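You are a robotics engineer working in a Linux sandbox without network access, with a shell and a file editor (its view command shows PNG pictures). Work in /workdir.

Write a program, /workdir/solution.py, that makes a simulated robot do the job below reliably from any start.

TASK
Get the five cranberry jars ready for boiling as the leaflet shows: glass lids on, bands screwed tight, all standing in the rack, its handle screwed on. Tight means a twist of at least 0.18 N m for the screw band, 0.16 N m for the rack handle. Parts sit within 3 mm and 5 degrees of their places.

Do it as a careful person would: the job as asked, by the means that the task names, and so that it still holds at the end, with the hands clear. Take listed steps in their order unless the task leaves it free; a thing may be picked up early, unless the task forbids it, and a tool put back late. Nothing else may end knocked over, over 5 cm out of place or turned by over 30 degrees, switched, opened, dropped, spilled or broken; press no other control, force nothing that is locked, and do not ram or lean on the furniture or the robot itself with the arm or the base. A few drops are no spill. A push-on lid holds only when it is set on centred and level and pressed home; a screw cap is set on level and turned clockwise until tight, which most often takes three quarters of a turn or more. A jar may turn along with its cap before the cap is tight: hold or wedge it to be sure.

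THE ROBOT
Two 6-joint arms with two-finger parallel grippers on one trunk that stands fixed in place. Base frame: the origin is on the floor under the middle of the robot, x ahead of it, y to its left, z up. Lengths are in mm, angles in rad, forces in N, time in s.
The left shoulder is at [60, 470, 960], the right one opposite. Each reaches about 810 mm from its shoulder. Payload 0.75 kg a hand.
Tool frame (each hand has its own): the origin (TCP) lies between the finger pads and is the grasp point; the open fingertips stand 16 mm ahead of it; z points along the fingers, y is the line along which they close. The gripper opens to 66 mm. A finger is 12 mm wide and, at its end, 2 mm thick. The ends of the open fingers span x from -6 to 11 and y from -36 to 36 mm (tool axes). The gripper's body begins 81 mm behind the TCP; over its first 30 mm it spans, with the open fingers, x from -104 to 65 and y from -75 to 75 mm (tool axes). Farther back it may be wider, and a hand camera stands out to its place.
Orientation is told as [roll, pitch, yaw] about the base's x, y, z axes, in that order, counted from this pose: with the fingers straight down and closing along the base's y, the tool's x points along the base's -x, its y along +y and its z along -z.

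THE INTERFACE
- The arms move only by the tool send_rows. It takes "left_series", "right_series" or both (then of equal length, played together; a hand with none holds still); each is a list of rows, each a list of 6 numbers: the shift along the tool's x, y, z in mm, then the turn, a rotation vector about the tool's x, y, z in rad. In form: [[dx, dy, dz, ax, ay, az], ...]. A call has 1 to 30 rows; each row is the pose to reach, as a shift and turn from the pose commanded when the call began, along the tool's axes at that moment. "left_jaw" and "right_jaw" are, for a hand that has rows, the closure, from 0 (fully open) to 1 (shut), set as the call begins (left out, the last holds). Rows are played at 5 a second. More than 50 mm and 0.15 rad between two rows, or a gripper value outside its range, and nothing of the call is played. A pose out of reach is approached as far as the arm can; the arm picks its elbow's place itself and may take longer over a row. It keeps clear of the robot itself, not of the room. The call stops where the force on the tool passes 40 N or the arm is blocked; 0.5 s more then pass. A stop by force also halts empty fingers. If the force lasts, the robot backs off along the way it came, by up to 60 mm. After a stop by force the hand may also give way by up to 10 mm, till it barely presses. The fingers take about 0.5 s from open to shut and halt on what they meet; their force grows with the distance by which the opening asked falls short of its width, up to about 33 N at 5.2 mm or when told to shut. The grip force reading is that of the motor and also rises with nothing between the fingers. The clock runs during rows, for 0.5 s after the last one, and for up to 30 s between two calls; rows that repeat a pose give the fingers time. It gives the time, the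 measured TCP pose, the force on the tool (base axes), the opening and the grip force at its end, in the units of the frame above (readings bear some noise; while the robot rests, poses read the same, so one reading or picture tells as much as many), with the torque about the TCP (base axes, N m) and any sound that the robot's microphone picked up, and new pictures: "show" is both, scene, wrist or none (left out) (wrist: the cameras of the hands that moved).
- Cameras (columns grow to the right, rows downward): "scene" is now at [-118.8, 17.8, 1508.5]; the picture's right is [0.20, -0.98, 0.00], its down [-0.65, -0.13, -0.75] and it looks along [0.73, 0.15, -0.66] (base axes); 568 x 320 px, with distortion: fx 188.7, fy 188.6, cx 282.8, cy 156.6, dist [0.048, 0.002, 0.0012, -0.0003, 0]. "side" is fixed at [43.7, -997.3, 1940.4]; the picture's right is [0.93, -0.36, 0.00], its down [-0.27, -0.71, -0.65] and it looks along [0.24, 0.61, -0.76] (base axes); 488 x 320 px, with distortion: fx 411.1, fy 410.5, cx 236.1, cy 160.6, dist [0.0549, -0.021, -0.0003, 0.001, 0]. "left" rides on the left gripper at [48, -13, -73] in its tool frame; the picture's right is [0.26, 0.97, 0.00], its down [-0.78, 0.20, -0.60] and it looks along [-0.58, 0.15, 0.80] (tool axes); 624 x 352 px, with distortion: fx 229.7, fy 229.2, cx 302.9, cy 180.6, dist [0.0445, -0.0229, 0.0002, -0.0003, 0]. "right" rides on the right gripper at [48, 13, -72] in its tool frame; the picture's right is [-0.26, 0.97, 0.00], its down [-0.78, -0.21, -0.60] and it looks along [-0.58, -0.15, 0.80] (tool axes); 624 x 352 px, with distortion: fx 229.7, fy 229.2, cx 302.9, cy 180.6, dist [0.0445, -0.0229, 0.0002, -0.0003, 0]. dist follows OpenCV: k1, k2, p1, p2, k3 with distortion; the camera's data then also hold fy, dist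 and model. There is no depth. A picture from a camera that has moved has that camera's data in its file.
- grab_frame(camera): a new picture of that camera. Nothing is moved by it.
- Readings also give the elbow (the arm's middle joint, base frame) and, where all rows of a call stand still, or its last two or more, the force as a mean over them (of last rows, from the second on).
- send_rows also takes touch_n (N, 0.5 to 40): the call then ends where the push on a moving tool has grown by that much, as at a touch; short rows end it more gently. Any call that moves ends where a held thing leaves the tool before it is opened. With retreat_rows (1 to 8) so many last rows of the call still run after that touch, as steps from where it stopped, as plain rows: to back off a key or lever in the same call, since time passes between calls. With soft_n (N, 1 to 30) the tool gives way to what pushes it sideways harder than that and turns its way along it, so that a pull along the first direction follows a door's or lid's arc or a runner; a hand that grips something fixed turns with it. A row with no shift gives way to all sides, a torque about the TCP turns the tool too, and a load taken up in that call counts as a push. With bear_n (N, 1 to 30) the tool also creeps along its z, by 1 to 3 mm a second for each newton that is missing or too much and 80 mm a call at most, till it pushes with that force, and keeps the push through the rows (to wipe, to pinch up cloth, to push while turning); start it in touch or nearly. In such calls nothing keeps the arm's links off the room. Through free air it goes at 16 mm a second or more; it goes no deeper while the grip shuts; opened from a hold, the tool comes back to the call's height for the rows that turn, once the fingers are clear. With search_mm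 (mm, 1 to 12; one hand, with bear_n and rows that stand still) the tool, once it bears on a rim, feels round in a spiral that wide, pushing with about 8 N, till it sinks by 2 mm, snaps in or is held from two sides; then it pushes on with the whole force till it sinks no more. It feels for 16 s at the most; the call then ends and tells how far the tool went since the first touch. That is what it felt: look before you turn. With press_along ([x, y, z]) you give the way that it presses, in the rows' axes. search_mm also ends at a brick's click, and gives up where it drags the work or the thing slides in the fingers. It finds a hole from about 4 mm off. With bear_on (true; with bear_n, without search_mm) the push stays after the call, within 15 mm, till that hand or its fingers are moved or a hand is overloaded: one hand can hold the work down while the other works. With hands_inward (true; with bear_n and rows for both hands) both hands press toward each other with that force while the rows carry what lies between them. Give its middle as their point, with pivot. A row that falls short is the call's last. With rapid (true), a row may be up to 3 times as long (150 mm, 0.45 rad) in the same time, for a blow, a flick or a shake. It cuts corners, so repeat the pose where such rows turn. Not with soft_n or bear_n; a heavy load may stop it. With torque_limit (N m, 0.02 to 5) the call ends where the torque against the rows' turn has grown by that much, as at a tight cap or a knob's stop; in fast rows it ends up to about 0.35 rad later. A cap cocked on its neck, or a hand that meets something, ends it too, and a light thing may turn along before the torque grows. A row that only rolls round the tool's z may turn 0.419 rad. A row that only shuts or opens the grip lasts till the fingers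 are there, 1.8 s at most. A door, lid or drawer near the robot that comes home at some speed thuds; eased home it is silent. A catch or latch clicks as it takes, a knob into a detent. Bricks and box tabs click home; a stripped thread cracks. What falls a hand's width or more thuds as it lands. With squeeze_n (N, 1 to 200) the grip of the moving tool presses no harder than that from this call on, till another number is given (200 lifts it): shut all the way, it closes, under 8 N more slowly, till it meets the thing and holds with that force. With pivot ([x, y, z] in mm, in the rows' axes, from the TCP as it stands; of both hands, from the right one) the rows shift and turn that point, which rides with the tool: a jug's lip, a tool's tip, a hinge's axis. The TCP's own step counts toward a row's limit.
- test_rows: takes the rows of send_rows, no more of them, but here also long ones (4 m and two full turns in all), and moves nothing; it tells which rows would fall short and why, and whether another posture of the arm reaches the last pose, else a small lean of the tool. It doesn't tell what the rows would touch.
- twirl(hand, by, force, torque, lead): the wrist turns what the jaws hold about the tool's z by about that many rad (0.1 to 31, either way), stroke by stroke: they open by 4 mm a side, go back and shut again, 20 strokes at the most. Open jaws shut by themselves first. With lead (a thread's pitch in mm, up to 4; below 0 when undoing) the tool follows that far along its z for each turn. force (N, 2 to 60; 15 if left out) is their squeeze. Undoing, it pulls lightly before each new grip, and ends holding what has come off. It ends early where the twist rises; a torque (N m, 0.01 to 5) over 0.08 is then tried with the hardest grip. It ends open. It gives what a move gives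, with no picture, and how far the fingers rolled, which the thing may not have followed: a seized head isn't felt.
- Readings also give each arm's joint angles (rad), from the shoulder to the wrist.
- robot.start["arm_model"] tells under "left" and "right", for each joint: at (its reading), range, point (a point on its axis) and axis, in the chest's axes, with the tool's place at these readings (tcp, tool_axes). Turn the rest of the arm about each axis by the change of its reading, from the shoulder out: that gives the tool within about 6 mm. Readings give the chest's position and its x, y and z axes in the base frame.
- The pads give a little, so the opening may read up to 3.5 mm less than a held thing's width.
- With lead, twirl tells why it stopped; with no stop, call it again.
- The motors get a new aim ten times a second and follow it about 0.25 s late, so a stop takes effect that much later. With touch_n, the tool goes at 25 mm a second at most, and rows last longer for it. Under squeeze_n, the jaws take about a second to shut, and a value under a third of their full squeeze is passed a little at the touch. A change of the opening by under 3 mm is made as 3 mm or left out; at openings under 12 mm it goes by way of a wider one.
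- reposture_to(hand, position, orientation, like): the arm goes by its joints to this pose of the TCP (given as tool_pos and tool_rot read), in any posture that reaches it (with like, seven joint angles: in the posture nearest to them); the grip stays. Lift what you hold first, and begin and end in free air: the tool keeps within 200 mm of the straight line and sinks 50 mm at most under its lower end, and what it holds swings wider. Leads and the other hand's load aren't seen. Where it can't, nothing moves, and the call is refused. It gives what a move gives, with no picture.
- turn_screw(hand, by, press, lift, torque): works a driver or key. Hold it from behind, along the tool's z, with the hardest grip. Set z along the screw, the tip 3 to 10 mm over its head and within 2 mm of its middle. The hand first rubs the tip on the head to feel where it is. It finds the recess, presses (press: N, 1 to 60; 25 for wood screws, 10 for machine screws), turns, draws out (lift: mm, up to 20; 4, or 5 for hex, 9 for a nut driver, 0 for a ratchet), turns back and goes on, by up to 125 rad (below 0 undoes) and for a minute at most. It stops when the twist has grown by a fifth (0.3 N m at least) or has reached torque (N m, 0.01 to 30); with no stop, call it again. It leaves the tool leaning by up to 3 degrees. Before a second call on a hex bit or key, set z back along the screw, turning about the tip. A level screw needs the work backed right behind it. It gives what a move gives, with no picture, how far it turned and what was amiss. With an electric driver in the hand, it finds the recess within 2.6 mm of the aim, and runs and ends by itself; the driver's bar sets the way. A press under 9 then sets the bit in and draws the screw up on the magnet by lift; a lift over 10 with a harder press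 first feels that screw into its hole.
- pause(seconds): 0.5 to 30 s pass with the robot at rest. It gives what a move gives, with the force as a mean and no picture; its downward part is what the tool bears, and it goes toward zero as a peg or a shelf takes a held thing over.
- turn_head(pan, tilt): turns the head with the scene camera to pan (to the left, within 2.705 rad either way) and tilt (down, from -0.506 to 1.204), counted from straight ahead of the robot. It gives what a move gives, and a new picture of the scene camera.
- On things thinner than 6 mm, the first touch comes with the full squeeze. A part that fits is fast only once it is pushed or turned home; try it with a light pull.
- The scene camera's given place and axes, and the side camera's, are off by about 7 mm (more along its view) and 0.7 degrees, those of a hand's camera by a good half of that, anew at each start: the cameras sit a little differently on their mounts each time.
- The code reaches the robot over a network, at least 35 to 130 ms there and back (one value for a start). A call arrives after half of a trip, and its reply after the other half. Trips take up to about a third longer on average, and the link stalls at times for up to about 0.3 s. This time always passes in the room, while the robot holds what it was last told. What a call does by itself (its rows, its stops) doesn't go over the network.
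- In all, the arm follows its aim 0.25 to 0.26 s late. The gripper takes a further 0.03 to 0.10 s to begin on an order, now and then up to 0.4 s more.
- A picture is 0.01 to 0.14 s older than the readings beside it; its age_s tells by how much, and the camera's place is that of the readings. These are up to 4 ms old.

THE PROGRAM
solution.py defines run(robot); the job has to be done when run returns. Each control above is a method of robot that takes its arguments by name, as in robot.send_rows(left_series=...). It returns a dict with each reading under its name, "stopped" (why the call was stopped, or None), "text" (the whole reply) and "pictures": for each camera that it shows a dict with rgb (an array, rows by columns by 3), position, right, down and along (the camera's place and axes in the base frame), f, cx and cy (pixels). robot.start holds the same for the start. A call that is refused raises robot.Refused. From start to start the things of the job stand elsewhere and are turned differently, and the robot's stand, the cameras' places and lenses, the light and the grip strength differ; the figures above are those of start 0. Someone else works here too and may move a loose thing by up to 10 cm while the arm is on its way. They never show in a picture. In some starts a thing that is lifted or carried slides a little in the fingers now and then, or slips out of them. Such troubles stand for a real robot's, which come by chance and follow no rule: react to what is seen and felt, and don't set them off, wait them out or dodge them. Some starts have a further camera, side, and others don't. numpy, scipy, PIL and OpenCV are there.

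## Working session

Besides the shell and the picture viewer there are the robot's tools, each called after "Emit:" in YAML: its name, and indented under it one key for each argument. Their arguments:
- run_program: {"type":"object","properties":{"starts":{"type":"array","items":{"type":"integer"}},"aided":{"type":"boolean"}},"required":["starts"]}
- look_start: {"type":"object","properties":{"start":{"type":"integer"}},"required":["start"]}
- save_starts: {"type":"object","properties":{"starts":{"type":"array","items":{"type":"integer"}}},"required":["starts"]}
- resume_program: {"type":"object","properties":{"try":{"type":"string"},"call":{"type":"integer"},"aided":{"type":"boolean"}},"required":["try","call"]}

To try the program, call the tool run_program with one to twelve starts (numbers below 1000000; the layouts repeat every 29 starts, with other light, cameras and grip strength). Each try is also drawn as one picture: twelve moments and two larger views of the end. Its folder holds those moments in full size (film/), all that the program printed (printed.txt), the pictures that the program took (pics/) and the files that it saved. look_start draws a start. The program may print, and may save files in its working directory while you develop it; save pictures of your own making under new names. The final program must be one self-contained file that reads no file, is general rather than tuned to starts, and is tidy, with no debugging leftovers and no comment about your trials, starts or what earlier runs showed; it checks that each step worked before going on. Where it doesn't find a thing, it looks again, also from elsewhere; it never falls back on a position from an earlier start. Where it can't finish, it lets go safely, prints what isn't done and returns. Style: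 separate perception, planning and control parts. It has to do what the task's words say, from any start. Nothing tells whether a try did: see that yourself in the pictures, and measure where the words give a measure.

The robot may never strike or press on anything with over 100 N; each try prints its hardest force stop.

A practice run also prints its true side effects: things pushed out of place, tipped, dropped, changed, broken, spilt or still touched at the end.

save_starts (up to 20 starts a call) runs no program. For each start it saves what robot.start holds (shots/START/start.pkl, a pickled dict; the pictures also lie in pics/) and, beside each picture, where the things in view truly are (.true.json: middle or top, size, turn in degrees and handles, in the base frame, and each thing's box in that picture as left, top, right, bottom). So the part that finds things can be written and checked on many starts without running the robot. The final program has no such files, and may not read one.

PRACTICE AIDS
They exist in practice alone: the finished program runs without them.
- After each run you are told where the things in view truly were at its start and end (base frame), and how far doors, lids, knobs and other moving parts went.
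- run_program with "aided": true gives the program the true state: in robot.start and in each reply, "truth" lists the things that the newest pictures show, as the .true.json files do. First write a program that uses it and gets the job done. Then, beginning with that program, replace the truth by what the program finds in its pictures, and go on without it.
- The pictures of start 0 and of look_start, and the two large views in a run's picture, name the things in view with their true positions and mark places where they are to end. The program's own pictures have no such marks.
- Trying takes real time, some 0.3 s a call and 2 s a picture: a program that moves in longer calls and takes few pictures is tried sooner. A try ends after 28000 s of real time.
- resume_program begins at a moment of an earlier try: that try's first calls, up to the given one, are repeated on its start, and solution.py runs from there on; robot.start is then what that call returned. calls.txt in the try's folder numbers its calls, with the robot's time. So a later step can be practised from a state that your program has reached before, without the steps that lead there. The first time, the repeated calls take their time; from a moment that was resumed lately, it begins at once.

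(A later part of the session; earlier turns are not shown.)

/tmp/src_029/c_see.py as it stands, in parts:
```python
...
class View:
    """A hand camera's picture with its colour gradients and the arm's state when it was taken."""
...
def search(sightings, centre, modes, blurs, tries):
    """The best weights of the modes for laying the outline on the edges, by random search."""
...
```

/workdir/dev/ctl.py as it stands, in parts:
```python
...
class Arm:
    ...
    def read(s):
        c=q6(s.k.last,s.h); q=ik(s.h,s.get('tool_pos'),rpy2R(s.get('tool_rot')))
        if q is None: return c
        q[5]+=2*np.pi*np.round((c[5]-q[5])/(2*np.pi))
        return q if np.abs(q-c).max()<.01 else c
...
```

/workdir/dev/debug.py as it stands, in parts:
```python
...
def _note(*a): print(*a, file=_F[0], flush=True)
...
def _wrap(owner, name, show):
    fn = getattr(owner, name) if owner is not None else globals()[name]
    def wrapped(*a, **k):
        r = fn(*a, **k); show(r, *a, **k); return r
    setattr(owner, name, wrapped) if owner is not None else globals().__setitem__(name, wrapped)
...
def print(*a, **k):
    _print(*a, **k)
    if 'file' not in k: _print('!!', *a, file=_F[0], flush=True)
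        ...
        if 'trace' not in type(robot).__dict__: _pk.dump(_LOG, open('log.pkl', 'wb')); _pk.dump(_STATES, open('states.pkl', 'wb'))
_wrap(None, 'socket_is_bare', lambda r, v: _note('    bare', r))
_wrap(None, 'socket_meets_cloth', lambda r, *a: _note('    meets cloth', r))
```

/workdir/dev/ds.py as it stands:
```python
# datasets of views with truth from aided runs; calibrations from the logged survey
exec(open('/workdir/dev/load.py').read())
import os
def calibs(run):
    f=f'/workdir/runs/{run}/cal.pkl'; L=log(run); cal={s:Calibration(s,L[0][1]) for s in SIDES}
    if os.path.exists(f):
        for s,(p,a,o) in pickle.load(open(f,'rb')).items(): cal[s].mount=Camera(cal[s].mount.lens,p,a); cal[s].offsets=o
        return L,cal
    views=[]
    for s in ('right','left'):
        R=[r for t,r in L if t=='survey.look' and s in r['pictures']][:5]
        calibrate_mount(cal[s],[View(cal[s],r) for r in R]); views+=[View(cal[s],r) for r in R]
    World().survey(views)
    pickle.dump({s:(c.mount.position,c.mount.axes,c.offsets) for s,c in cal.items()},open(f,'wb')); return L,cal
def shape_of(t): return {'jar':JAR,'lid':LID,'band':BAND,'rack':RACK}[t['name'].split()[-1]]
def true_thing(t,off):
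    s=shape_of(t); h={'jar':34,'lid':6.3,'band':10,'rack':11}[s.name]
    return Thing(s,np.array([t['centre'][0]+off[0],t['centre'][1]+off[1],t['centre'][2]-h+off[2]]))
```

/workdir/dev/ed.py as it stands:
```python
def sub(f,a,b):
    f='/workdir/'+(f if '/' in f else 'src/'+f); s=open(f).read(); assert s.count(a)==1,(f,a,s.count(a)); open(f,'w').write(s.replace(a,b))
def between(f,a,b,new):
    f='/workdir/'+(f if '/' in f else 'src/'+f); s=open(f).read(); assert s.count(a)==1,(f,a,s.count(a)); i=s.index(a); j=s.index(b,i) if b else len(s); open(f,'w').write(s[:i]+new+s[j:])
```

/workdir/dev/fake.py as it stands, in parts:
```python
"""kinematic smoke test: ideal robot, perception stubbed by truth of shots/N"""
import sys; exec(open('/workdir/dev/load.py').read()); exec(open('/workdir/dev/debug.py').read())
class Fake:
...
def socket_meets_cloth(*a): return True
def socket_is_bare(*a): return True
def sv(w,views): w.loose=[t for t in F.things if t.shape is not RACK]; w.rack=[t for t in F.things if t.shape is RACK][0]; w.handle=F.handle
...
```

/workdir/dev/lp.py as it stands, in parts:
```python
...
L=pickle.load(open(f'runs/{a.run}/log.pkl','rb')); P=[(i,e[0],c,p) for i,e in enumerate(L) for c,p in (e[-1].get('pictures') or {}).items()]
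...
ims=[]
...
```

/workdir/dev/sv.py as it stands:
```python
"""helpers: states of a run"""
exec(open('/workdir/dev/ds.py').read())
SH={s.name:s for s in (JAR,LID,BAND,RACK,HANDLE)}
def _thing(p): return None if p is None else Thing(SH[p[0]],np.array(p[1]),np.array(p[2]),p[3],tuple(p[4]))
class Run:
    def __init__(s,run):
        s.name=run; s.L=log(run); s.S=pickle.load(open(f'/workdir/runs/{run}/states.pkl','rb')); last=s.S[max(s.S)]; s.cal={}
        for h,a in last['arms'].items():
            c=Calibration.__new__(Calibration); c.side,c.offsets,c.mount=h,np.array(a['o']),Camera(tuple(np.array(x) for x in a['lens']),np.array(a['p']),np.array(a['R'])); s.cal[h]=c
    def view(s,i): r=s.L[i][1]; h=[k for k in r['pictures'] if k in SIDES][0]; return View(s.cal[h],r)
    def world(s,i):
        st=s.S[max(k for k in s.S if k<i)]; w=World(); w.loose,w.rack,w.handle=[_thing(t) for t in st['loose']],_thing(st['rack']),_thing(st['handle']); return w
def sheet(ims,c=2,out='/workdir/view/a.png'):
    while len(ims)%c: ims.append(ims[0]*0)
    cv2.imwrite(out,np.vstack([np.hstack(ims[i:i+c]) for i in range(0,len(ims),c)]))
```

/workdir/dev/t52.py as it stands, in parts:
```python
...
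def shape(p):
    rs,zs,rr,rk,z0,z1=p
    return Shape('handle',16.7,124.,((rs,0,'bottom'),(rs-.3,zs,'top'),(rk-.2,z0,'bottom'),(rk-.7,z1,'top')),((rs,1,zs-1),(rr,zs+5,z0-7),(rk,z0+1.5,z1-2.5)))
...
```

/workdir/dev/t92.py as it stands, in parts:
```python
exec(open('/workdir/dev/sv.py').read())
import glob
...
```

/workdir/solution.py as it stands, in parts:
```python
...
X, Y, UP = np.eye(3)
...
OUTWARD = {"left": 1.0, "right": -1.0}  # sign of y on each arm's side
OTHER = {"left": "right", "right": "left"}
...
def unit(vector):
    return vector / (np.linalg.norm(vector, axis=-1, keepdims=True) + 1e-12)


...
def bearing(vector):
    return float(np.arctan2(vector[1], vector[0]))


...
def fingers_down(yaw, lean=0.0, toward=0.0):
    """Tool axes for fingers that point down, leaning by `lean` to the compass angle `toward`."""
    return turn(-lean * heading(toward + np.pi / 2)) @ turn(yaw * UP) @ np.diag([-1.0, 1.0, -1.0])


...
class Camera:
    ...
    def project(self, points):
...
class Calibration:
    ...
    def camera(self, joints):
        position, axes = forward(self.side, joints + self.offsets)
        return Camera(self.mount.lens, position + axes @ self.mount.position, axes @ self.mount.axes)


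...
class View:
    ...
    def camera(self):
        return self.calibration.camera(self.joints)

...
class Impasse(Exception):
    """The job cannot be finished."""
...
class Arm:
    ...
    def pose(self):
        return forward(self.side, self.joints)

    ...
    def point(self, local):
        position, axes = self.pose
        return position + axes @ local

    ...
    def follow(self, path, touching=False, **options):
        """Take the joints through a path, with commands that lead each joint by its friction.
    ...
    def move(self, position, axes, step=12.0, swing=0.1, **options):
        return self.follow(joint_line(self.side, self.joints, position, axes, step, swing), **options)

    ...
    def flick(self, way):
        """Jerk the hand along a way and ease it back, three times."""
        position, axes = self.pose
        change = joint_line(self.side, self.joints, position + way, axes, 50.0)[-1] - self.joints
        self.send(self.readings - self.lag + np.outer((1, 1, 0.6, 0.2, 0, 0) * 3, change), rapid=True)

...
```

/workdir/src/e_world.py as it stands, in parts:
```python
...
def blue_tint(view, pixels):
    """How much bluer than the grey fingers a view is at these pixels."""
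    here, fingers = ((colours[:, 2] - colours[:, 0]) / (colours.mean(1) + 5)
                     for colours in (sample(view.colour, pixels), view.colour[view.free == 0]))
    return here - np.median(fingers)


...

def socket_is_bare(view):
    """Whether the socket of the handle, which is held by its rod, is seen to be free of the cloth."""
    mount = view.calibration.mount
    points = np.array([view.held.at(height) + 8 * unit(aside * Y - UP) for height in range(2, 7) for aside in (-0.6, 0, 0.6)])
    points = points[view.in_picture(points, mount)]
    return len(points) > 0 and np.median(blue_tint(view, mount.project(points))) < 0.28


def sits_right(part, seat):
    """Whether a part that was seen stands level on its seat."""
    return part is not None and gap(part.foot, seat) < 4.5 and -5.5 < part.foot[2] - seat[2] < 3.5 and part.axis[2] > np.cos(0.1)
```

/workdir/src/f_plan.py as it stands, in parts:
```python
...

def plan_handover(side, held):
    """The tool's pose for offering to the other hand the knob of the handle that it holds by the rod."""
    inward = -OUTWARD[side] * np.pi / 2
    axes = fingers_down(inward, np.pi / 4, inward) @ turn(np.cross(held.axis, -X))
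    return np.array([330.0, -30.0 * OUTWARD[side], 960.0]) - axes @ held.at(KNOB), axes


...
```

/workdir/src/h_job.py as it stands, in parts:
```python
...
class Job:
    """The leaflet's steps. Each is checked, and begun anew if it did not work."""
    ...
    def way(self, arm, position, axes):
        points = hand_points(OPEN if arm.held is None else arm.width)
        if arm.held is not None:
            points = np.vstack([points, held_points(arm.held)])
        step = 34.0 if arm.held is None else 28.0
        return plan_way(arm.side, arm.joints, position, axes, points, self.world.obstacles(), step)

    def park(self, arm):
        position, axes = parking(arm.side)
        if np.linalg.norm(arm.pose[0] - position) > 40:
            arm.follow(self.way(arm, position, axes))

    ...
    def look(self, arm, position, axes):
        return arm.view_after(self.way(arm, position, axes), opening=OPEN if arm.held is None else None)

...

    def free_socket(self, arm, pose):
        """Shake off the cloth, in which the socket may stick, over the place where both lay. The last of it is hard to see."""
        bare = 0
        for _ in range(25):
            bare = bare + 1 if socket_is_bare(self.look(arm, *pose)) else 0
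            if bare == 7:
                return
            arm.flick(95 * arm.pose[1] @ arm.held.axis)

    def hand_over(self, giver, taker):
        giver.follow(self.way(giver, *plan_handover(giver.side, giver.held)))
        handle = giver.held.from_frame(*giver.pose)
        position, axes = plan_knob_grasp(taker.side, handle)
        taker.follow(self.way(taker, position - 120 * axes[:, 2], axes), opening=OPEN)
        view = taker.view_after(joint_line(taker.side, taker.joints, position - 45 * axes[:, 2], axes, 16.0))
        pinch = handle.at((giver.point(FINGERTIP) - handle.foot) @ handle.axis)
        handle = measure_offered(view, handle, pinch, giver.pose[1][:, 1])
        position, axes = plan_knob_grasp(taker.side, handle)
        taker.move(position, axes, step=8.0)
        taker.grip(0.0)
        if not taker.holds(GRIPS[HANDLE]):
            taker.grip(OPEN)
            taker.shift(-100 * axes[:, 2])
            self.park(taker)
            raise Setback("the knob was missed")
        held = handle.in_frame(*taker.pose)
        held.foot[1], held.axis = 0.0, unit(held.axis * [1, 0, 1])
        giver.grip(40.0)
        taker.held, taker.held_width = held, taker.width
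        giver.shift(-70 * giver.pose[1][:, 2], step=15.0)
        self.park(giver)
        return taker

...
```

```bash
cd /workdir; cat > /tmp/e3.py <<'E'
exec(open('/workdir/dev/ed.py').read())
between('e_world.py','def socket_is_bare(view):','def sits_right','''def cloth_hangs_from(view, point):
    """Whether a level view shows the blue cloth under a point."""
    across = unit(np.cross(point - view.camera.position, UP))
    points = np.array([point + aside * across - drop * UP for drop in range(10, 45, 3) for aside in range(-24, 25, 3)])
    return np.mean(blue_tint(view, view.camera.project(points)) > 0.3) > 0.1


''')
sub('f_plan.py','def plan_handover(side, held):','''def plan_watching(side, point):
    """The tool's pose from which the hand camera looks level at a point on the other arm's side."""
    position = np.array([480.0, 60.0 * OUTWARD[side], point[2]])
    toward = bearing(point - position)
    return position, fingers_down(toward, 0.95, toward)


def plan_handover(side, held):''')
between('h_job.py','    def free_socket(self, arm, pose):','    def hand_over','''    def free_socket(self, arm, pose):
        """Shake off the cloth, in which the socket may stick, over the place where both lay. The other hand watches."""
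        arm.follow(self.way(arm, *pose))
        watcher, socket = self.arms[OTHER[arm.side]], arm.point(arm.held.foot)
        for _ in range(30):
            if not cloth_hangs_from(self.look(watcher, *plan_watching(watcher.side, socket)), socket):
                break
            arm.flick(95 * arm.pose[1] @ arm.held.axis)
            arm.move(*pose)
        self.park(watcher)

''')
sub('dev/debug.py',"_wrap(None, 'socket_is_bare', lambda r, v: _note('    bare', r))","_wrap(None, 'cloth_hangs_from', lambda r, v, p: _note('    hangs', r, p))")
sub('dev/fake.py','def socket_is_bare(*a): return True','def cloth_hangs_from(*a): return len(_LOG)%4>0')
E
python3 /tmp/e3.py; sh dev/build.sh d;  G=0 timeout 250 python3 dev/fake.py 1 4 2>&1 | cut -c1-200; grep -n "free_socket" /tmp/fake_trace.txt | cut -c1-170 | head -20
python3 dev/resume.py 030_start127 353; cat >> solution.py <<'E'
_chf, _n = cloth_hangs_from, [0]
def cloth_hangs_from(v, p):
    r = _chf(v, p); _n[0] += not r
    return _n[0] < 3
def _stop(job, giver, taker):
    job.look(giver, np.array([400., 330, 980]), fingers_down(1.0)); giver.held = None
    raise Impasse('test over')
Job.hand_over = _stop
Job.leave = lambda job: None
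E
```

```text
1911 solution.py
1 bbbbbjjjjjlllllr Done: five closed jars stand in the rack, and its handle is on.
   sim 854 s, calls 430, pics 85, cpu 6.8 bend (np.float64(0.56), 88) min clr (12, 0.0) max lean 0.5
4 bbbbbjjjjjlllllr Done: five closed jars stand in the rack, and its handle is on.
   sim 827 s, calls 418, pics 82, cpu 6.5 bend (np.float64(0.56), 97) min clr (12, 0.0) max lean 0.5
496:335 l t666(12) set_handle.fetch_handle.free_socket n12 tip [577.7 565.2 943.4] z(-0.001 -0.867) q6 -1.24 F [0 0 0] Tz 0.0 w 5.8  
497:336 r t671(13) set_handle.fetch_handle.free_socket.look n20 tip [ 436.1 -140.1  921.3] z(0.072 0.673) q6 -1.33 F [0 0 0] Tz 0.0 w 66.0  
498:337 r t673(13) set_handle.fetch_handle.free_socket.look n7 tip [481.1 -49.9 897.5] z(0.086 0.809) q6 -1.72 F [0 0 0] Tz 0.0 w 66.0 PIC 
499:338 l t677(13) set_handle.fetch_handle.free_socket.flick n18 tip [577.8 565.  943.8] z(0.000 -0.868) q6 -1.24 F [0 0 0] Tz 0.0 w 5.8  
500:339 l t678(13) set_handle.fetch_handle.free_socket.move n2 tip [577.7 565.2 943.4] z(-0.001 -0.867) q6 -1.24 F [0 0 0] Tz 0.0 w 5.8  
501:340 r t679(13) set_handle.fetch_handle.free_socket.look n2 tip [481.1 -49.9 897.5] z(0.086 0.809) q6 -1.72 F [0 0 0] Tz 0.0 w 66.0 PIC 
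502:341 l t684(13) set_handle.fetch_handle.free_socket.flick n18 tip [577.7 565.2 943.4] z(-0.000 -0.867) q6 -1.24 F [0 0 0] Tz 0.0 w 5.8  
503:342 l t685(13) set_handle.fetch_handle.free_socket.move n2 tip [577.7 565.2 943.4] z(-0.000 -0.867) q6 -1.24 F [0 0 0] Tz 0.0 w 5.8  
504:343 r t686(13) set_handle.fetch_handle.free_socket.look n2 tip [481.1 -49.9 897.5] z(0.086 0.809) q6 -1.72 F [0 0 0] Tz 0.0 w 66.0 PIC 
505:344 r t690(13) set_handle.fetch_handle.free_socket.park n20 tip [ 331.1 -351.4  978.7] z(0.020 0.202) q6 -0.40 F [0 0 0] Tz 0.0 w 66.0  
506:345 r t692(13) set_handle.fetch_handle.free_socket.park n6 tip [ 286.2 -440.5 1004.8] z(-0.000 0.000) q6 -0.00 F [0 0 0] Tz 0.0 w 66.0  
1921 solution.py
```

Emit:
resume_program:
  try: "030_start127"
  call: 353

```text
start 127: the program ran to its end; ended at 859 s after 73 calls; force stops 0; side effects: pj handle is still touched; picture: runs/031_start127/film.png
truly, at the start (base frame, mm): preserving rack middle [569.0, 73.0, 756.0], turned -91.0 degrees; cranberry jar middle [625.0, 316.0, 785.0], turned 72.0 degrees; glass sealing lid middle [623.0, -139.0, 757.0], turned -90.0 degrees; cranberry jar middle [623.0, 239.0, 785.0], turned -90.0 degrees; glass sealing lid middle [452.0, -128.0, 757.0], turned 164.0 degrees; cranberry jar middle [465.0, 403.0, 785.0], turned 169.0 degrees; glass sealing lid middle [630.0, -296.0, 757.0], turned -150.0 degrees; cranberry jar middle [535.0, 325.0, 785.0], turned -90.0 degrees; glass sealing lid middle [535.0, -139.0, 757.0], turned -90.0 degrees; cranberry jar middle [535.0, 239.0, 785.0], turned -90.0 degrees; glass sealing lid middle [535.0, -225.0, 757.0], turned -90.0 degrees; screw band middle [447.0, 325.0, 761.0], turned -90.0 degrees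; screw band middle [447.0, 239.0, 761.0], turned -90.0 degrees; screw band middle [444.0, -218.0, 761.0], turned 139.0 degrees; screw band middle [543.0, -303.0, 761.0], turned -157.0 degrees; screw band middle [447.0, -311.0, 761.0], turned -90.0 degrees
truly, at the end (base frame, mm): preserving rack middle [307.0, -2.0, 756.0], turned -82.0 degrees; cranberry jar middle [318.0, 68.0, 783.0], turned -80.0 degrees; glass sealing lid middle [376.0, 7.0, 817.0], turned -140.0 degrees; cranberry jar middle [243.0, 31.0, 783.0], turned -112.0 degrees; glass sealing lid middle [255.0, -53.0, 817.0], turned -176.0 degrees; cranberry jar middle [377.0, 7.0, 783.0], turned 99.0 degrees; glass sealing lid middle [318.0, 68.0, 817.0], turned 114.0 degrees; cranberry jar middle [338.0, -66.0, 783.0], turned 72.0 degrees; glass sealing lid middle [338.0, -65.0, 817.0], turned 132.0 degrees; cranberry jar middle [256.0, -53.0, 783.0], turned -126.0 degrees; glass sealing lid middle [243.0, 31.0, 817.0], turned -72.0 degrees; screw band middle [318.0, 68.0, 816.0], turned -10.0 degrees; screw band middle [243.0, 31.0, 816.0], turned 128.0 degrees; screw band middle [256.0, -53.0, 816.0], turned 69.0 degrees; screw band middle [377.0, 7.0, 816.0], turned 136.0 degrees; screw band middle [338.0, -66.0, 816.0], turned 47.0 degrees
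Stopping, as test over
Not done: 1 handle to screw on
```

```bash
cd /workdir; grep -n "hangs\|meets\|STOP" runs/031_start127/trace.txt | cut -c1-100 | tr '\n' ';'; python3 dev/lp.py 031_start127 -l | tr ' ' '\n' | cut -d: -f1 | tr '\n' ' '; cat > dev/t93.py <<'E'
exec(open('/workdir/dev/sv.py').read())
import sys,re
base=Run(sys.argv[1]); L=log(sys.argv[2]); ims=[]
P=[np.array(m.split(),float) for m in re.findall(r'hangs \w+ \[(.*?)\]',open(f'/workdir/runs/{sys.argv[2]}/trace.txt').read())]
ids=[i for i,e in enumerate(L) if e[0].endswith('free_socket.look') and 'right' in e[1].get('pictures',{})]
for i,p in zip(ids,P):
    v=View(base.cal['right'],L[i][1]); across=unit(np.cross(p-v.camera.position,UP))
    pts=np.array([p+a*across-d*UP for d in range(10,45,3) for a in range(-24,25,3)]); px=v.camera.project(pts); t=blue_tint(v,px)
    im=cv2.resize(np.ascontiguousarray(L[i][1]['pictures']['right']['rgb'][...,::-1]),None,fx=2,fy=2,interpolation=cv2.INTER_CUBIC)
    for q in px[[0,16,-1,-17]]: cv2.circle(im,tuple((2*q).astype(int)),1,(0,0,255),-1)
    c=2*v.camera.project(p); im=np.ascontiguousarray(cv2.getRectSubPix(im,(300,260),(float(c[0]),float(c[1]-20)))[::-1,::-1]); cv2.putText(im,'%d %.2f med %.2f'%(i,(t>.3).mean(),np.median(t)),(5,18),0,.55,(0,255,255),1); ims.append(im)
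sheet(ims,6)
E
python3 dev/t93.py 030_start127 031_start127
```

```text
15:    meets cloth True;19:    hangs True [510.1 511.3 913.1];23:    hangs True [510.1 511.3 913.1];27:    hangs True [510.1 511.3 913.1];31:    hangs True [510.1 511.3 913.1];35:    hangs True [510.1 511.3 913.1];39:    hangs True [510.1 511.3 913.1];43:    hangs True [510.1 511.3 913.1];47:    hangs True [510.1 511.3 913.1];51:    hangs True [510.1 511.3 913.1];55:    hangs True [510.1 511.3 913.1];59:    hangs True [510.1 511.3 913.1];63:    hangs True [510.1 511.3 913.1];67:    hangs True [510.1 511.3 913.1];71:    hangs True [510.1 511.3 913.1];75:    hangs True [510.1 511.3 913.1];79:    hangs True [510.1 511.3 913.1];83:    hangs True [510.1 511.3 913.1];87:    hangs False [510.1 511.3 913.1];91:    hangs False [510.1 511.3 913.1];95:    hangs False [510.1 511.3 913.1];0r 3l 4l 5l 12r 15r 18r 21r 24r 27r 30r 33r 36r 39r 42r 45r 48r 51r 54r 57r 60r 63r 66r 69r 73l 
```

View /workdir/view/a.png

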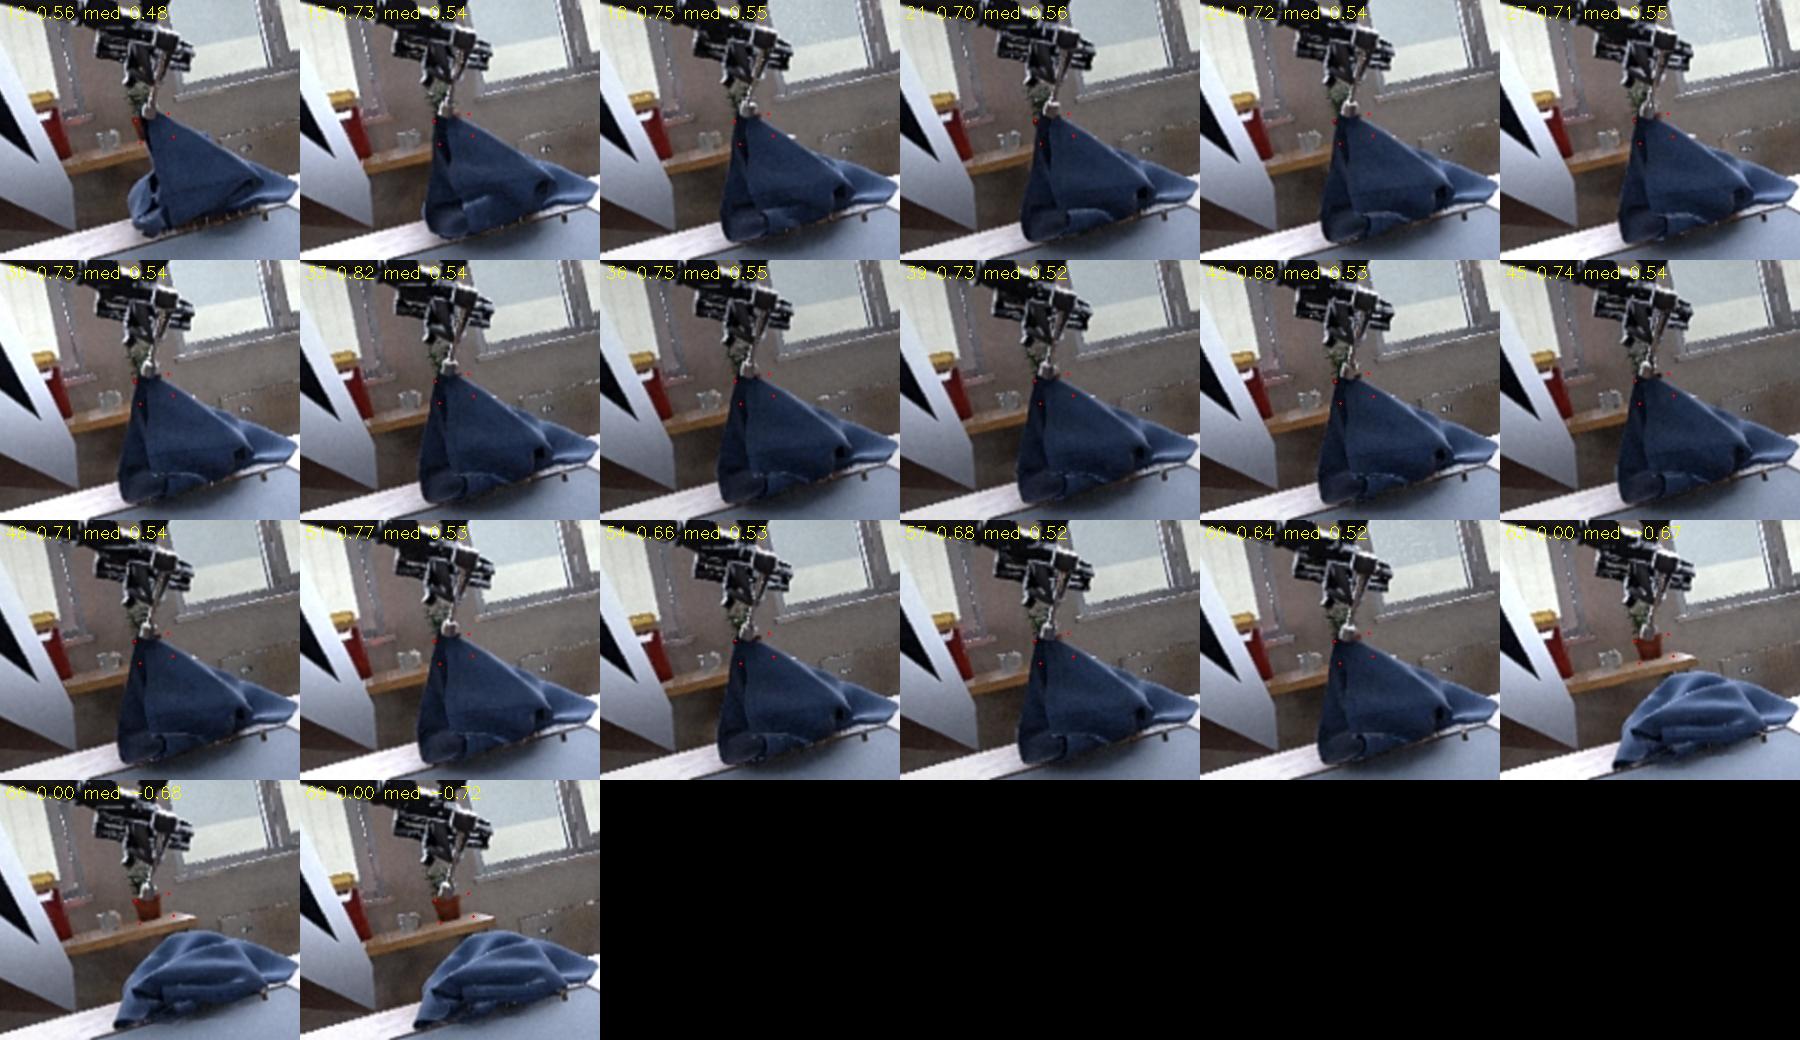

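```bash
cd /workdir; cat > /tmp/e4.py <<'E'
exec(open('/workdir/dev/ed.py').read())
sub('e_world.py','for drop in range(10, 45, 3) for aside in range(-24, 25, 3)])','for drop in range(10, 36, 3) for aside in range(-18, 19, 3)])')
sub('e_world.py','> 0.3) > 0.1\n','> 0.3) > 0.2\n')
between('h_job.py','        for _ in range(30):\n','    def hand_over','''        for _ in range(60):
            if not cloth_hangs_from(self.look(watcher, *plan_watching(watcher.side, socket)), socket):
                return self.park(watcher)
            arm.flick(95 * arm.pose[1] @ arm.held.axis)
            arm.move(*pose)
        raise Impasse("the cloth does not come off the handle")

''')
E
python3 /tmp/e4.py; grep -c . /dev/null; grep -H "meets" runs/030*/trace.txt; grep -n "!!" runs/030_start141/trace.txt runs/030_start129/trace.txt runs/029_start112/trace.txt | head -12; n=$(grep -n "!!" runs/030_start141/trace.txt | head -1 | cut -d: -f1); sed -n "$((n-12)),$((n+32))p" runs/030_start141/trace.txt | cut -c1-200
```

```text
0
runs/030_start101/trace.txt:    meets cloth False
runs/030_start127/trace.txt:    meets cloth True
runs/030_start129/trace.txt:    meets cloth False
runs/030_start141/trace.txt:    meets cloth True
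runs/030_start90/trace.txt:    meets cloth False
runs/030_start141/trace.txt:154:!! Once more, as the fingers did not get round the thing
runs/030_start141/trace.txt:158:!! Once more, as the lid is not where it was
runs/030_start141/trace.txt:231:!! Once more, as the fingers did not get round the thing
runs/030_start141/trace.txt:680:!! Done: five closed jars stand in the rack, and its handle is on.
runs/030_start129/trace.txt:216:!! Once more, as the lid slipped out of the fingers
runs/030_start129/trace.txt:648:!! Once more, as the fingers did not get round the thing
runs/030_start129/trace.txt:740:!! Done: five closed jars stand in the rack, and its handle is on.
runs/029_start112/trace.txt:171:!! Once more, as the lid slipped out of the fingers
runs/029_start112/trace.txt:182:!! Once more, as the fingers did not get round the thing
runs/029_start112/trace.txt:186:!! Once more, as the lid is not where it was
runs/029_start112/trace.txt:239:!! Once more, as the fingers did not get round the thing
runs/029_start112/trace.txt:243:!! Once more, as the lid is not where it was
STEP 74 bring_part 2
75 l t182(363) bring_part.take_arm.park n13 tip [ 286.5  438.1 1003. ] z(-0.013 -0.001) q6 -0.02 F [-1. -0. -3.] Tz 0.06 w 66.0  
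76 r t186(369) bring_part.fetch.look n15 tip [539.9 -92.9 814.1] z(0.133 0.106) q6 0.02 F [-8. -6. -0.] Tz 0.04 w 66.0 PIC 
    measure lid [541.9 -88.5 751. ] ax(0.000 0.000) m0.70 
77 r t188(372) bring_part.fetch.pick_up.take.move n5 tip [545.1 -88.9 768.2] z(0.129 0.102) q6 0.02 F [-6. -7.  2.] Tz 0.02 w 66.0  
78 r t189(374) bring_part.fetch.pick_up.take.lower n5 tip [543.3 -87.3 765.3] z(0.120 0.107) q6 0.02 F [ 0. -0.  2.] Tz 0.01 w 66.0  
    lower off [1.4 1.2 4.8]
79 r t191(377) bring_part.fetch.pick_up.take.lower n5 tip [541.2 -88.6 761.9] z(0.115 0.103) q6 0.02 F [1. 1. 2.] Tz 0.02 w 66.0  
    lower off [-0.7 -0.1  1.4]
80 r t193(379) bring_part.fetch.pick_up.take.grip n3 tip [541.7 -89.2 761.4] z(0.117 0.101) q6 0.02 F [2. 1. 2.] Tz 0.06 w 0.0  
81 r t194(380) bring_part.fetch.pick_up.take.grip n2 tip [540.3 -89.6 759.5] z(0.109 0.097) q6 0.02 F [ 0. -0.  0.] Tz 0.04 w 66.0  
82 r t196(383) bring_part.fetch.pick_up.take.move n5 tip [540.9 -92.4 819.1] z(0.137 0.105) q6 0.02 F [ 8.  7. -1.] Tz 0.0 w 66.0  
!! Once more, as the fingers did not get round the thing
83 r t197(386) bring_part.fetch.look n2 tip [536.9 -95.3 809.1] z(0.128 0.099) q6 0.02 F [-1. -2.  0.] Tz 0.05 w 66.0 PIC 
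    measure None 
84 r t198(390) bring_part.fetch.look n5 tip [530.  -98.4 920.7] z(0.155 0.127) q6 0.02 F [ 1.  0. -2.] Tz -0.04 w 66.0 PIC 
!! Once more, as the lid is not where it was
85 r t200(395) bring_part.fetch.look n5 tip [ 512.2 -139.6  807.1] z(0.000 -0.001) q6 0.32 F [-2. -2.  1.] Tz 0.01 w 66.0 PIC 
    measure lid [ 514.1 -141.8  751. ] ax(0.000 0.000) m0.98 
86 r t202(398) bring_part.fetch.pick_up.take.move n5 tip [ 513.6 -140.1  765.8] z(0.001 -0.004) q6 0.32 F [-1. -0.  2.] Tz 0.0 w 66.0  
87 r t204(400) bring_part.fetch.pick_up.take.lower n5 tip [ 514.3 -142.   760. ] z(0.005 -0.010) q6 0.32 F [ 0. -1.  2.] Tz -0.01 w 66.0  
    lower off [ 0.3 -0.2 -0. ]
88 r t205(403) bring_part.fetch.pick_up.take.grip n3 tip [ 514.2 -141.9  759.5] z(0.002 -0.008) q6 0.32 F [-0.  0.  4.] Tz 0.11 w 47.6  
89 r t209(413) bring_part.insert.aim_at_well.look n16 tip [312.8 -65.1 869.4] z(0.001 -0.001) q6 -0.10 F [ 3.  6. -2.] Tz -0.05 w 47.6 PIC 
    held lid [ 3.9  0.  23.7] ax(0.001 -0.000) m0.00 -> lid [ 3.9  0.1 22.9] ax(0.016 -0.002) m0.70  est [312.7 -65.3 868. ]
    part 3 jar [257.1 -45.5 751. ] ax(0.000 0.000) m0.45 rel [0.3 0.6 2.3] 
90 r t211(418) bring_part.insert n7 tip [258.3 -46.7 831.1] z(-0.005 -0.010) q6 0.02 F [-0.  0.  2.] Tz 0.05 w 47.6  
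91 r t213(422) bring_part.insert.lower n7 tip [257.8 -44.6 821.4] z(-0.010 -0.010) q6 0.03 F [-1. -5.  7.] Tz 0.01 w 47.6  
    lower off [0.4 0.7 4.4]
92 r t214(426) bring_part.insert.lower n5 tip [257.6 -44.6 821.4] z(-0.012 -0.010) q6 0.03 F [-1. -3.  9.] Tz -0.03 w 47.6  
    lower off [0.2 0.7 4.2]
93 r t216(430) bring_part.insert.lower n5 tip [257.5 -44.6 821.4] z(-0.012 -0.010) q6 0.03 F [-1. -3.  8.] Tz -0.05 w 47.6  
    lower off [0.1 0.7 4.2]
94 r t217(432) bring_part.let_go.grip n2 tip [257.2 -45.9 814.8] z(-0.018 -0.021) q6 0.02 F [-0. -1.  1.] Tz 0.0 w 65.6  
95 r t219(436) bring_part.let_go n6 tip [258.3 -43.6 869.3] z(-0.010 -0.006) q6 0.03 F [ 1.  1. -2.] Tz 0.0 w 65.6 PIC 
    part 3 lid [256.5 -45.2 813.2] ax(-0.003 -0.024) m0.60 rel [-0.3  1.2  2.5] 
STEP 95 bring_part 2
96 r t223(443) bring_part.fetch.look n15 tip [ 606.5 -102.2  800.4] z(0.420 0.282) q6 0.02 F [ 0. -1.  2.] Tz -0.06 w 65.6 PIC 
    measure lid [630. -88. 751.] ax(0.000 0.000) m0.82 
97 r t225(446) bring_part.fetch.pick_up.take.move n5 tip [629.5 -86.5 766.7] z(0.423 0.283) q6 0.03 F [-8. -5.  1.] Tz 0.04 w 65.6  
98 r t226(448) bring_part.fetch.pick_up.take.lower n5 tip [631.1 -86.6 762.6] z(0.430 0.284) q6 0.02 F [2. 1. 2.] Tz -0.03 w 65.6  
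    lower off [1.1 1.3 1. ]
99 r t228(451) bring_part.fetch.pick_up.take.grip n3 tip [631.1 -87.  762.4] z(0.430 0.282) q6 0.02 F [-4. -3.  3.] Tz -0.02 w 47.3  
100 r t232(459) bring_part.set_aside n18 tip [ 317.7 -211.   786.7] z(0.492 -0.148) q6 2.15 F [0. 0. 2.] Tz -0.01 w 47.2  
101 r t233(461) bring_part.set_aside.move n4 tip [ 317.4 -208.   764.3] z(0.495 -0.152) q6 2.23 F [-1. -2.  2.] Tz -0.02 w 47.2  
```

```bash
cd /workdir; cat dev/strokes.py; cat > dev/ends.py <<'E'
"""ends.py RUNPREFIX: final torques and last pictures of every try"""
import sys,glob,re,cv2,numpy as np,os
ims=[]
for d in sorted(glob.glob(f'/workdir/runs/{sys.argv[1]}_start*')):
    t=d+'/trace.txt'
    if os.path.exists(t):
        T=open(t).read().split('\n'); o=[]
        for i,l in enumerate(T):
            if 'wrench True' in l:
                m=re.search(r'tip \[.* ([\d.]+) *\].* Tz (\S+)',T[i-2]); o.append('%s@%s'%(m[2],m[1]))
        print(d.split('/')[-1],*o)
    f=sorted(glob.glob(d+'/film/*.png')); f=[x for x in f if 'scene' in x] or f
    im=cv2.imread(f[-1]); h,w=im.shape[:2]; im=cv2.resize(im[int(.5*h):,int(.36*w):int(.68*w)],(380,330),interpolation=cv2.INTER_CUBIC); cv2.putText(im,d.split('/')[-1],(5,18),0,.55,(0,255,255),1); ims.append(im)
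while len(ims)%4: ims.append(ims[0]*0)
cv2.imwrite('/workdir/view/a.png',np.vstack([np.hstack(ims[i:i+4]) for i in range(0,len(ims),4)]))
E
ls runs/030_start89 runs/030_start89/film; python3 dev/ends.py 030
```

```text
import sys,re
for run in sys.argv[1:]:
    line=''; q0=0
    for l in open(f'/workdir/runs/{run}/trace.txt'):
        m=re.match(r'(\d+) (\w) \S+ (\S+) n\d+ tip \[\s*(\S+)\s+(\S+)\s+(\S+)\s*\] .* q6 (\S+) F \[\s*\S+\s+\S+\s+(\S+)\s*\] Tz (\S+) w (\S+)(.*)',l)
        if not m:
            if line and l.startswith('    part') and 'let_go' in t: line+=' => '+l.split('rel')[1].strip()
            continue
        i,h,t,x,y,z,q,F,T,w,rest=m.groups(); z=float(z); q=float(q); F=float(F); T=float(T); n=t.split('.')[-1]
        if not t.startswith(('tighten','set_handle.stroke','set_handle.hoist')): continue
        if t.endswith('take.grip') or (t.startswith('set_') and 'set_' not in line): print(line); line=f'{i} {h} {t[:9]} z{z:.1f} w{w}'
        elif t.endswith('regrip.grip') and float(w)<(56 if 'band' in t else 40): line+=f'\n      regrip z{z:.1f} w{w}'
        if n=='press': line+=f' P{F:.0f}@{z%100:.1f}'
        elif t.endswith('stroke.roll'): line+=f' R{abs(q-q0):.1f}@{z%100:.1f},{F:.0f},{T:.2f}'+('!' if 'STOP' in rest else '')
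        elif t.endswith('wrench.roll'): line+=f' W{abs(q-q0):.2f},{T:.2f}'+('!' if 'STOP' in rest else '')
        elif t.endswith('wrench.relax'): line+=f' end@{z%100:.1f}'
        elif t=='set_handle.hoist': line+=f' pull {F:.0f}@{z%100:.1f}'
        q0=q
    print(line)
runs/030_start89:
calls.txt
film
film.png
log.pkl
pics
printed.txt
solution.py
states.pkl
trace.txt

runs/030_start89/film:
00_0s.png
01_46s.png
02_69s.png
03_111s.png
04_160s.png
05_204s.png
06_291s.png
07_361s.png
08_498s.png
09_686s.png
10_763s.png
11_855s.png
030_start101 0.36@19. 0.38@18. 0.38@20. 0.34@16. 0.36@17. 0.33@10.
030_start102 0.35@17. 0.36@16. 0.34@14. 0.34@14. 0.36@19. 0.34@5.
030_start103 0.38@19. 0.36@19. 0.34@17. 0.33@17. 0.35@14. 0.36@8.
030_start127 0.36@15. 0.34@15. 0.34@15. 0.42@18. 0.39@19. 0.38@8.
030_start129 0.35@17. 0.35@18. 0.37@16. 0.37@14. 0.34@16. 0.34@6.
030_start141 0.37@18. 0.38@20. 0.33@20. 0.36@18. 0.33@20. 0.4@12.
030_start89 0.35@15. 0.33@10. 0.35@17. 0.35@11. 0.34@16. 0.34@9.
030_start90 0.37@17. 0.42@17. 0.37@18. 0.35@20. 0.46@17. 0.36@10.
```

View /workdir/view/a.png

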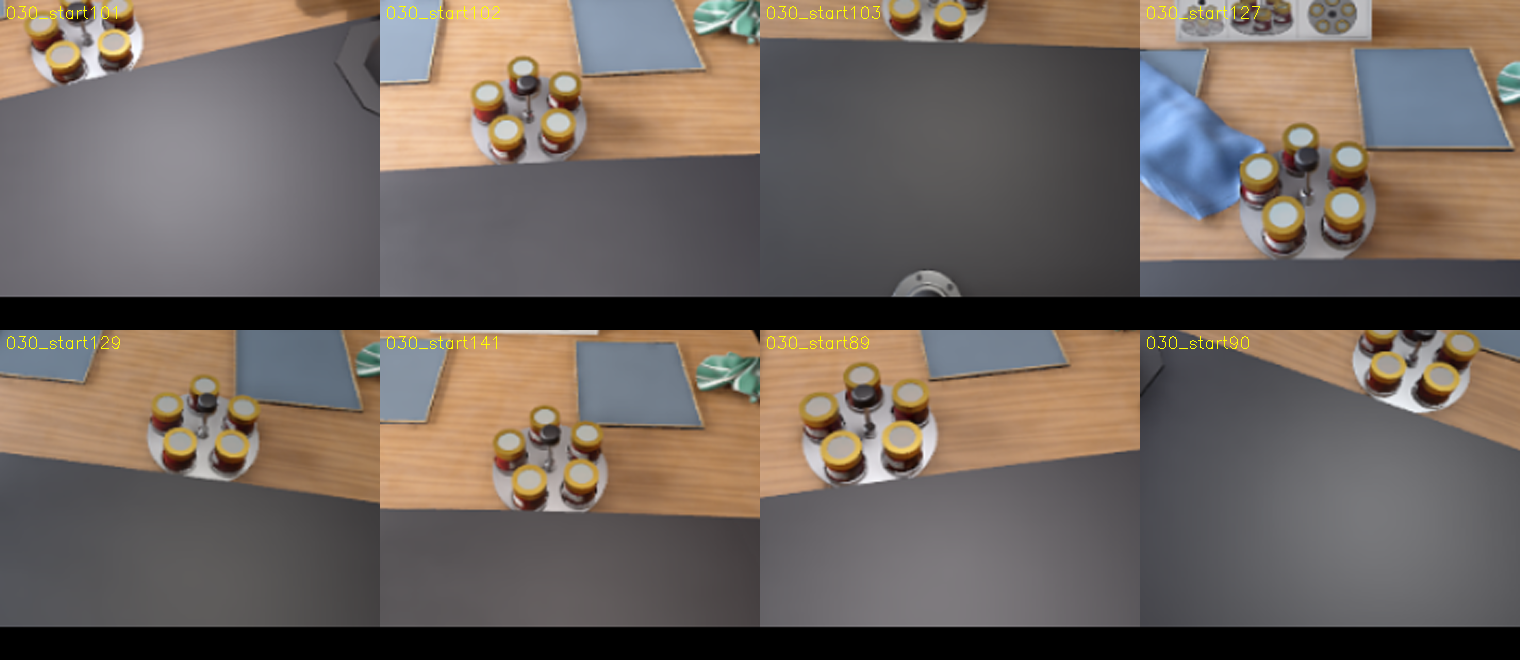

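```bash
cd /workdir; python3 - <<'E'
exec(open('/workdir/dev/ed.py').read())
sub('dev/ends.py',"im=cv2.resize(im[int(.5*h):,int(.36*w):int(.68*w)],(380,330),interpolation=cv2.INTER_CUBIC)","b,g,r=cv2.split(im.astype(np.float32)); m=cv2.GaussianBlur(((g>1.9*b)&(g>.7*r)&(g>90)).astype(np.float32),(0,0),15); y,x=np.unravel_index(m.argmax(),m.shape); im=cv2.resize(cv2.getRectSubPix(im,(110,100),(float(x),float(y))),(380,345),interpolation=cv2.INTER_CUBIC)")
E
python3 dev/ends.py 030 >/dev/null; for r in 89 90 101 102 103 127 129 141; do python3 dev/strokes.py 030_start$r | grep -A9 "set_handl" | tr -d '\n' | sed 's/ P[-0-9]*@[0-9.]*//g; s/  */ /g' | cut -c1-520; echo; done
```

```text
415 l set_handl z862.5 w32.5 R2.7@61.8,2,0.10 R2.7@60.8,13,0.11 pull -14@61.0429 l tighten_h z862.2 w32.5 R2.7@61.6,4,0.12 R2.7@60.7,2,0.07 regrip z861.2 w32.5 R2.7@60.6,5,0.06 R2.6@59.8,5,0.11 regrip z861.4 w32.9 R2.6@60.5,-0,-0.27! W0.06,-0.30! W0.03,0.34 end@60.4

413 r set_handl z866.7 w32.2 R0.0@66.7,2,0.09 R2.5@65.5,5,0.10 pull -13@65.6426 r tighten_h z862.9 w32.5 R2.7@62.3,4,0.10 R2.6@61.8,3,0.07 regrip z864.1 w32.2 R2.7@63.5,8,0.13 R2.6@62.6,8,0.10 regrip z864.5 w32.2 R2.7@63.8,2,0.04! W0.05,-0.30! W0.04,0.36 end@63.8

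407 r set_handl z871.3 w31.9 R2.7@70.7,6,0.08 R2.6@69.8,7,0.05 pull -13@69.6420 r tighten_h z863.9 w32.5 R2.7@63.2,6,0.06 R2.6@62.7,11,0.03 regrip z863.7 w32.5 R2.7@63.2,3,0.08 R2.6@62.6,5,0.07 regrip z864.3 w32.5 R2.7@63.2,0,-0.28! W0.03,-0.30! W0.04,0.33 end@63.1

404 l set_handl z859.1 w32.5 R2.7@58.8,1,0.07 R2.5@58.2,9,0.05 pull -12@58.1419 l tighten_h z862.5 w32.5 R2.7@62.6,1,0.05 R2.5@61.7,6,0.07 regrip z863.7 w32.2 R2.7@62.9,4,0.06 R2.6@62.4,10,0.12 regrip z862.5 w32.2 R2.7@62.3,1,-0.07! W0.03,-0.31! W0.04,0.34 end@62.3

434 l set_handl z859.9 w32.7 R2.7@59.0,5,0.10 R2.6@57.8,6,0.03 pull -15@58.0447 l tighten_h z862.9 w32.5 R2.7@62.1,5,0.08 R2.6@61.3,1,0.10 regrip z865.9 w32.1 R2.7@65.3,6,0.10 R2.6@64.4,4,0.08 regrip z864.8 w32.1 R2.7@64.0,0,-0.33! W0.03,-0.33! W0.04,0.36 end@64.0

399 r set_handl z861.1 w32.5 R2.6@61.1,2,0.07 R2.5@60.6,7,0.10 pull -15@60.8412 r tighten_h z860.4 w32.5 R2.7@59.8,7,0.06 R2.6@59.2,6,0.08 regrip z863.3 w32.3 R2.8@62.9,8,0.08 R2.6@62.7,3,0.08 regrip z864.1 w32.2 R2.7@63.7,0,-0.29! W0.03,-0.30! W0.04,0.38 end@63.7

468 r set_handl z853.6 w31.2 R2.7@52.5,-4,0.07 R2.5@50.4,9,0.10 pull -12@50.7483 r tighten_h z862.6 w32.8 R2.8@62.1,11,0.09 R2.6@61.5,3,0.03 regrip z862.6 w32.8 R2.7@61.9,7,0.13 R2.6@61.3,4,0.04 regrip z863.1 w32.4 R2.7@62.0,5,-0.28! W0.04,-0.31! W0.03,0.32 W0.01,0.34 end@62.1

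397 r set_handl z867.2 w32.5 R2.7@66.5,7,0.09 R2.5@65.8,8,0.10 pull -8@65.6410 r tighten_h z862.4 w32.5 R2.7@61.6,6,0.11 R2.6@61.2,7,0.07 regrip z862.1 w32.5 R2.7@61.9,3,0.08 R2.6@61.0,12,0.10 regrip z861.7 w32.5 R2.7@60.7,1,-0.34! regrip z865.9 w32.1 W0.03,-0.35! W0.02,0.40 end@65.8
```

View /workdir/view/a.png

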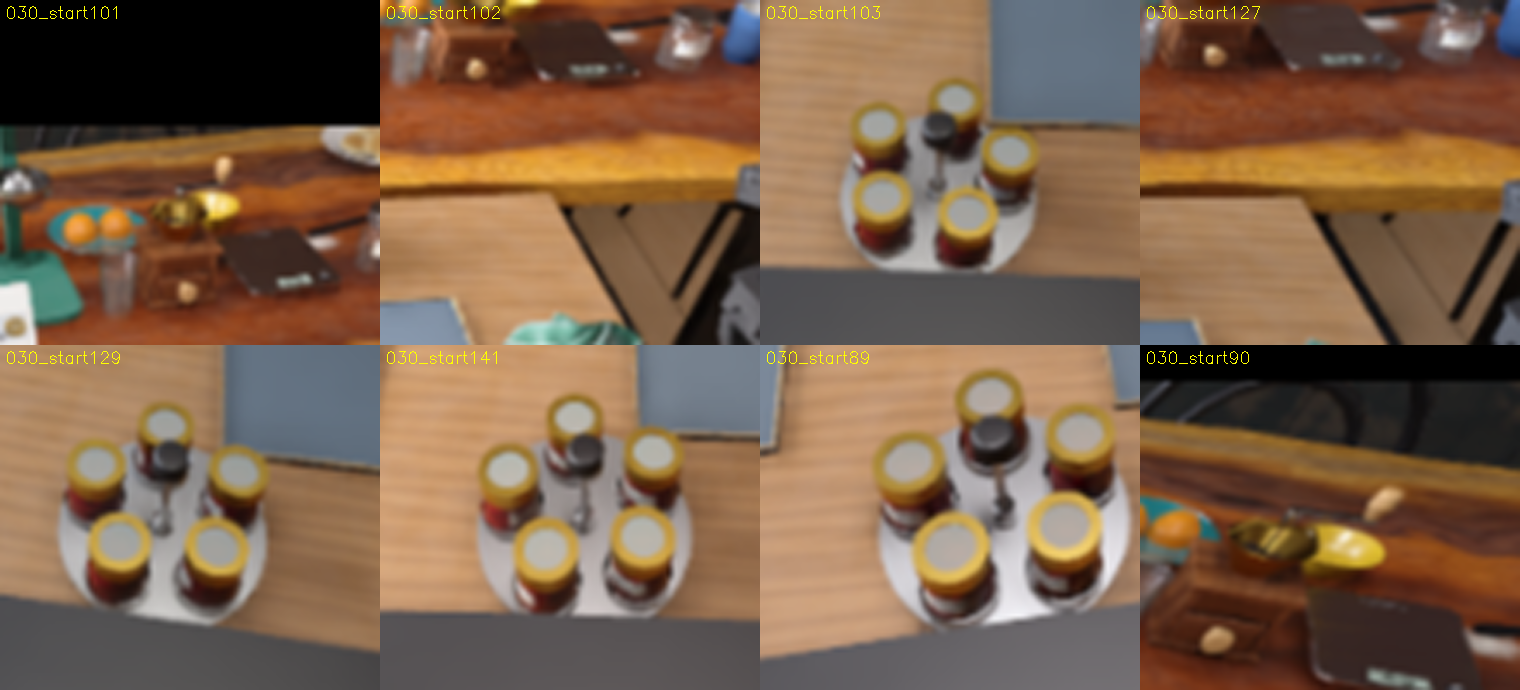

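```bash
cd /workdir; grep -n -A14 "def free_socket" src/h_job.py; python3 - <<'E'
exec(open('/workdir/dev/ed.py').read())
sub('dev/ends.py',"y,x=np.unravel_index","m[:int(.4*h)]=0; m*=cv2.GaussianBlur(((np.ptp(im,axis=2)<30)&(g>120)).astype(np.float32),(0,0),10); y,x=np.unravel_index")
E
python3 dev/ends.py 030 >/dev/null; sh dev/build.sh d
```

```text
406:    def free_socket(self, arm, pose):
407-        """Shake off the cloth, in which the socket may stick, over the place where both lay. The other hand watches."""
408-        arm.follow(self.way(arm, *pose))
409-        watcher, socket = self.arms[OTHER[arm.side]], arm.point(arm.held.foot)
410-        for _ in range(60):
411-            if not cloth_hangs_from(self.look(watcher, *plan_watching(watcher.side, socket)), socket):
412-                return self.park(watcher)
413-            arm.flick(95 * arm.pose[1] @ arm.held.axis)
414-            arm.move(*pose)
415-        raise Impasse("the cloth does not come off the handle")
416-
417-    def hand_over(self, giver, taker):
418-        giver.follow(self.way(giver, *plan_handover(giver.side, giver.held)))
419-        handle = giver.held.from_frame(*giver.pose)
420-        position, axes = plan_knob_grasp(taker.side, handle)
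1911 solution.py
```

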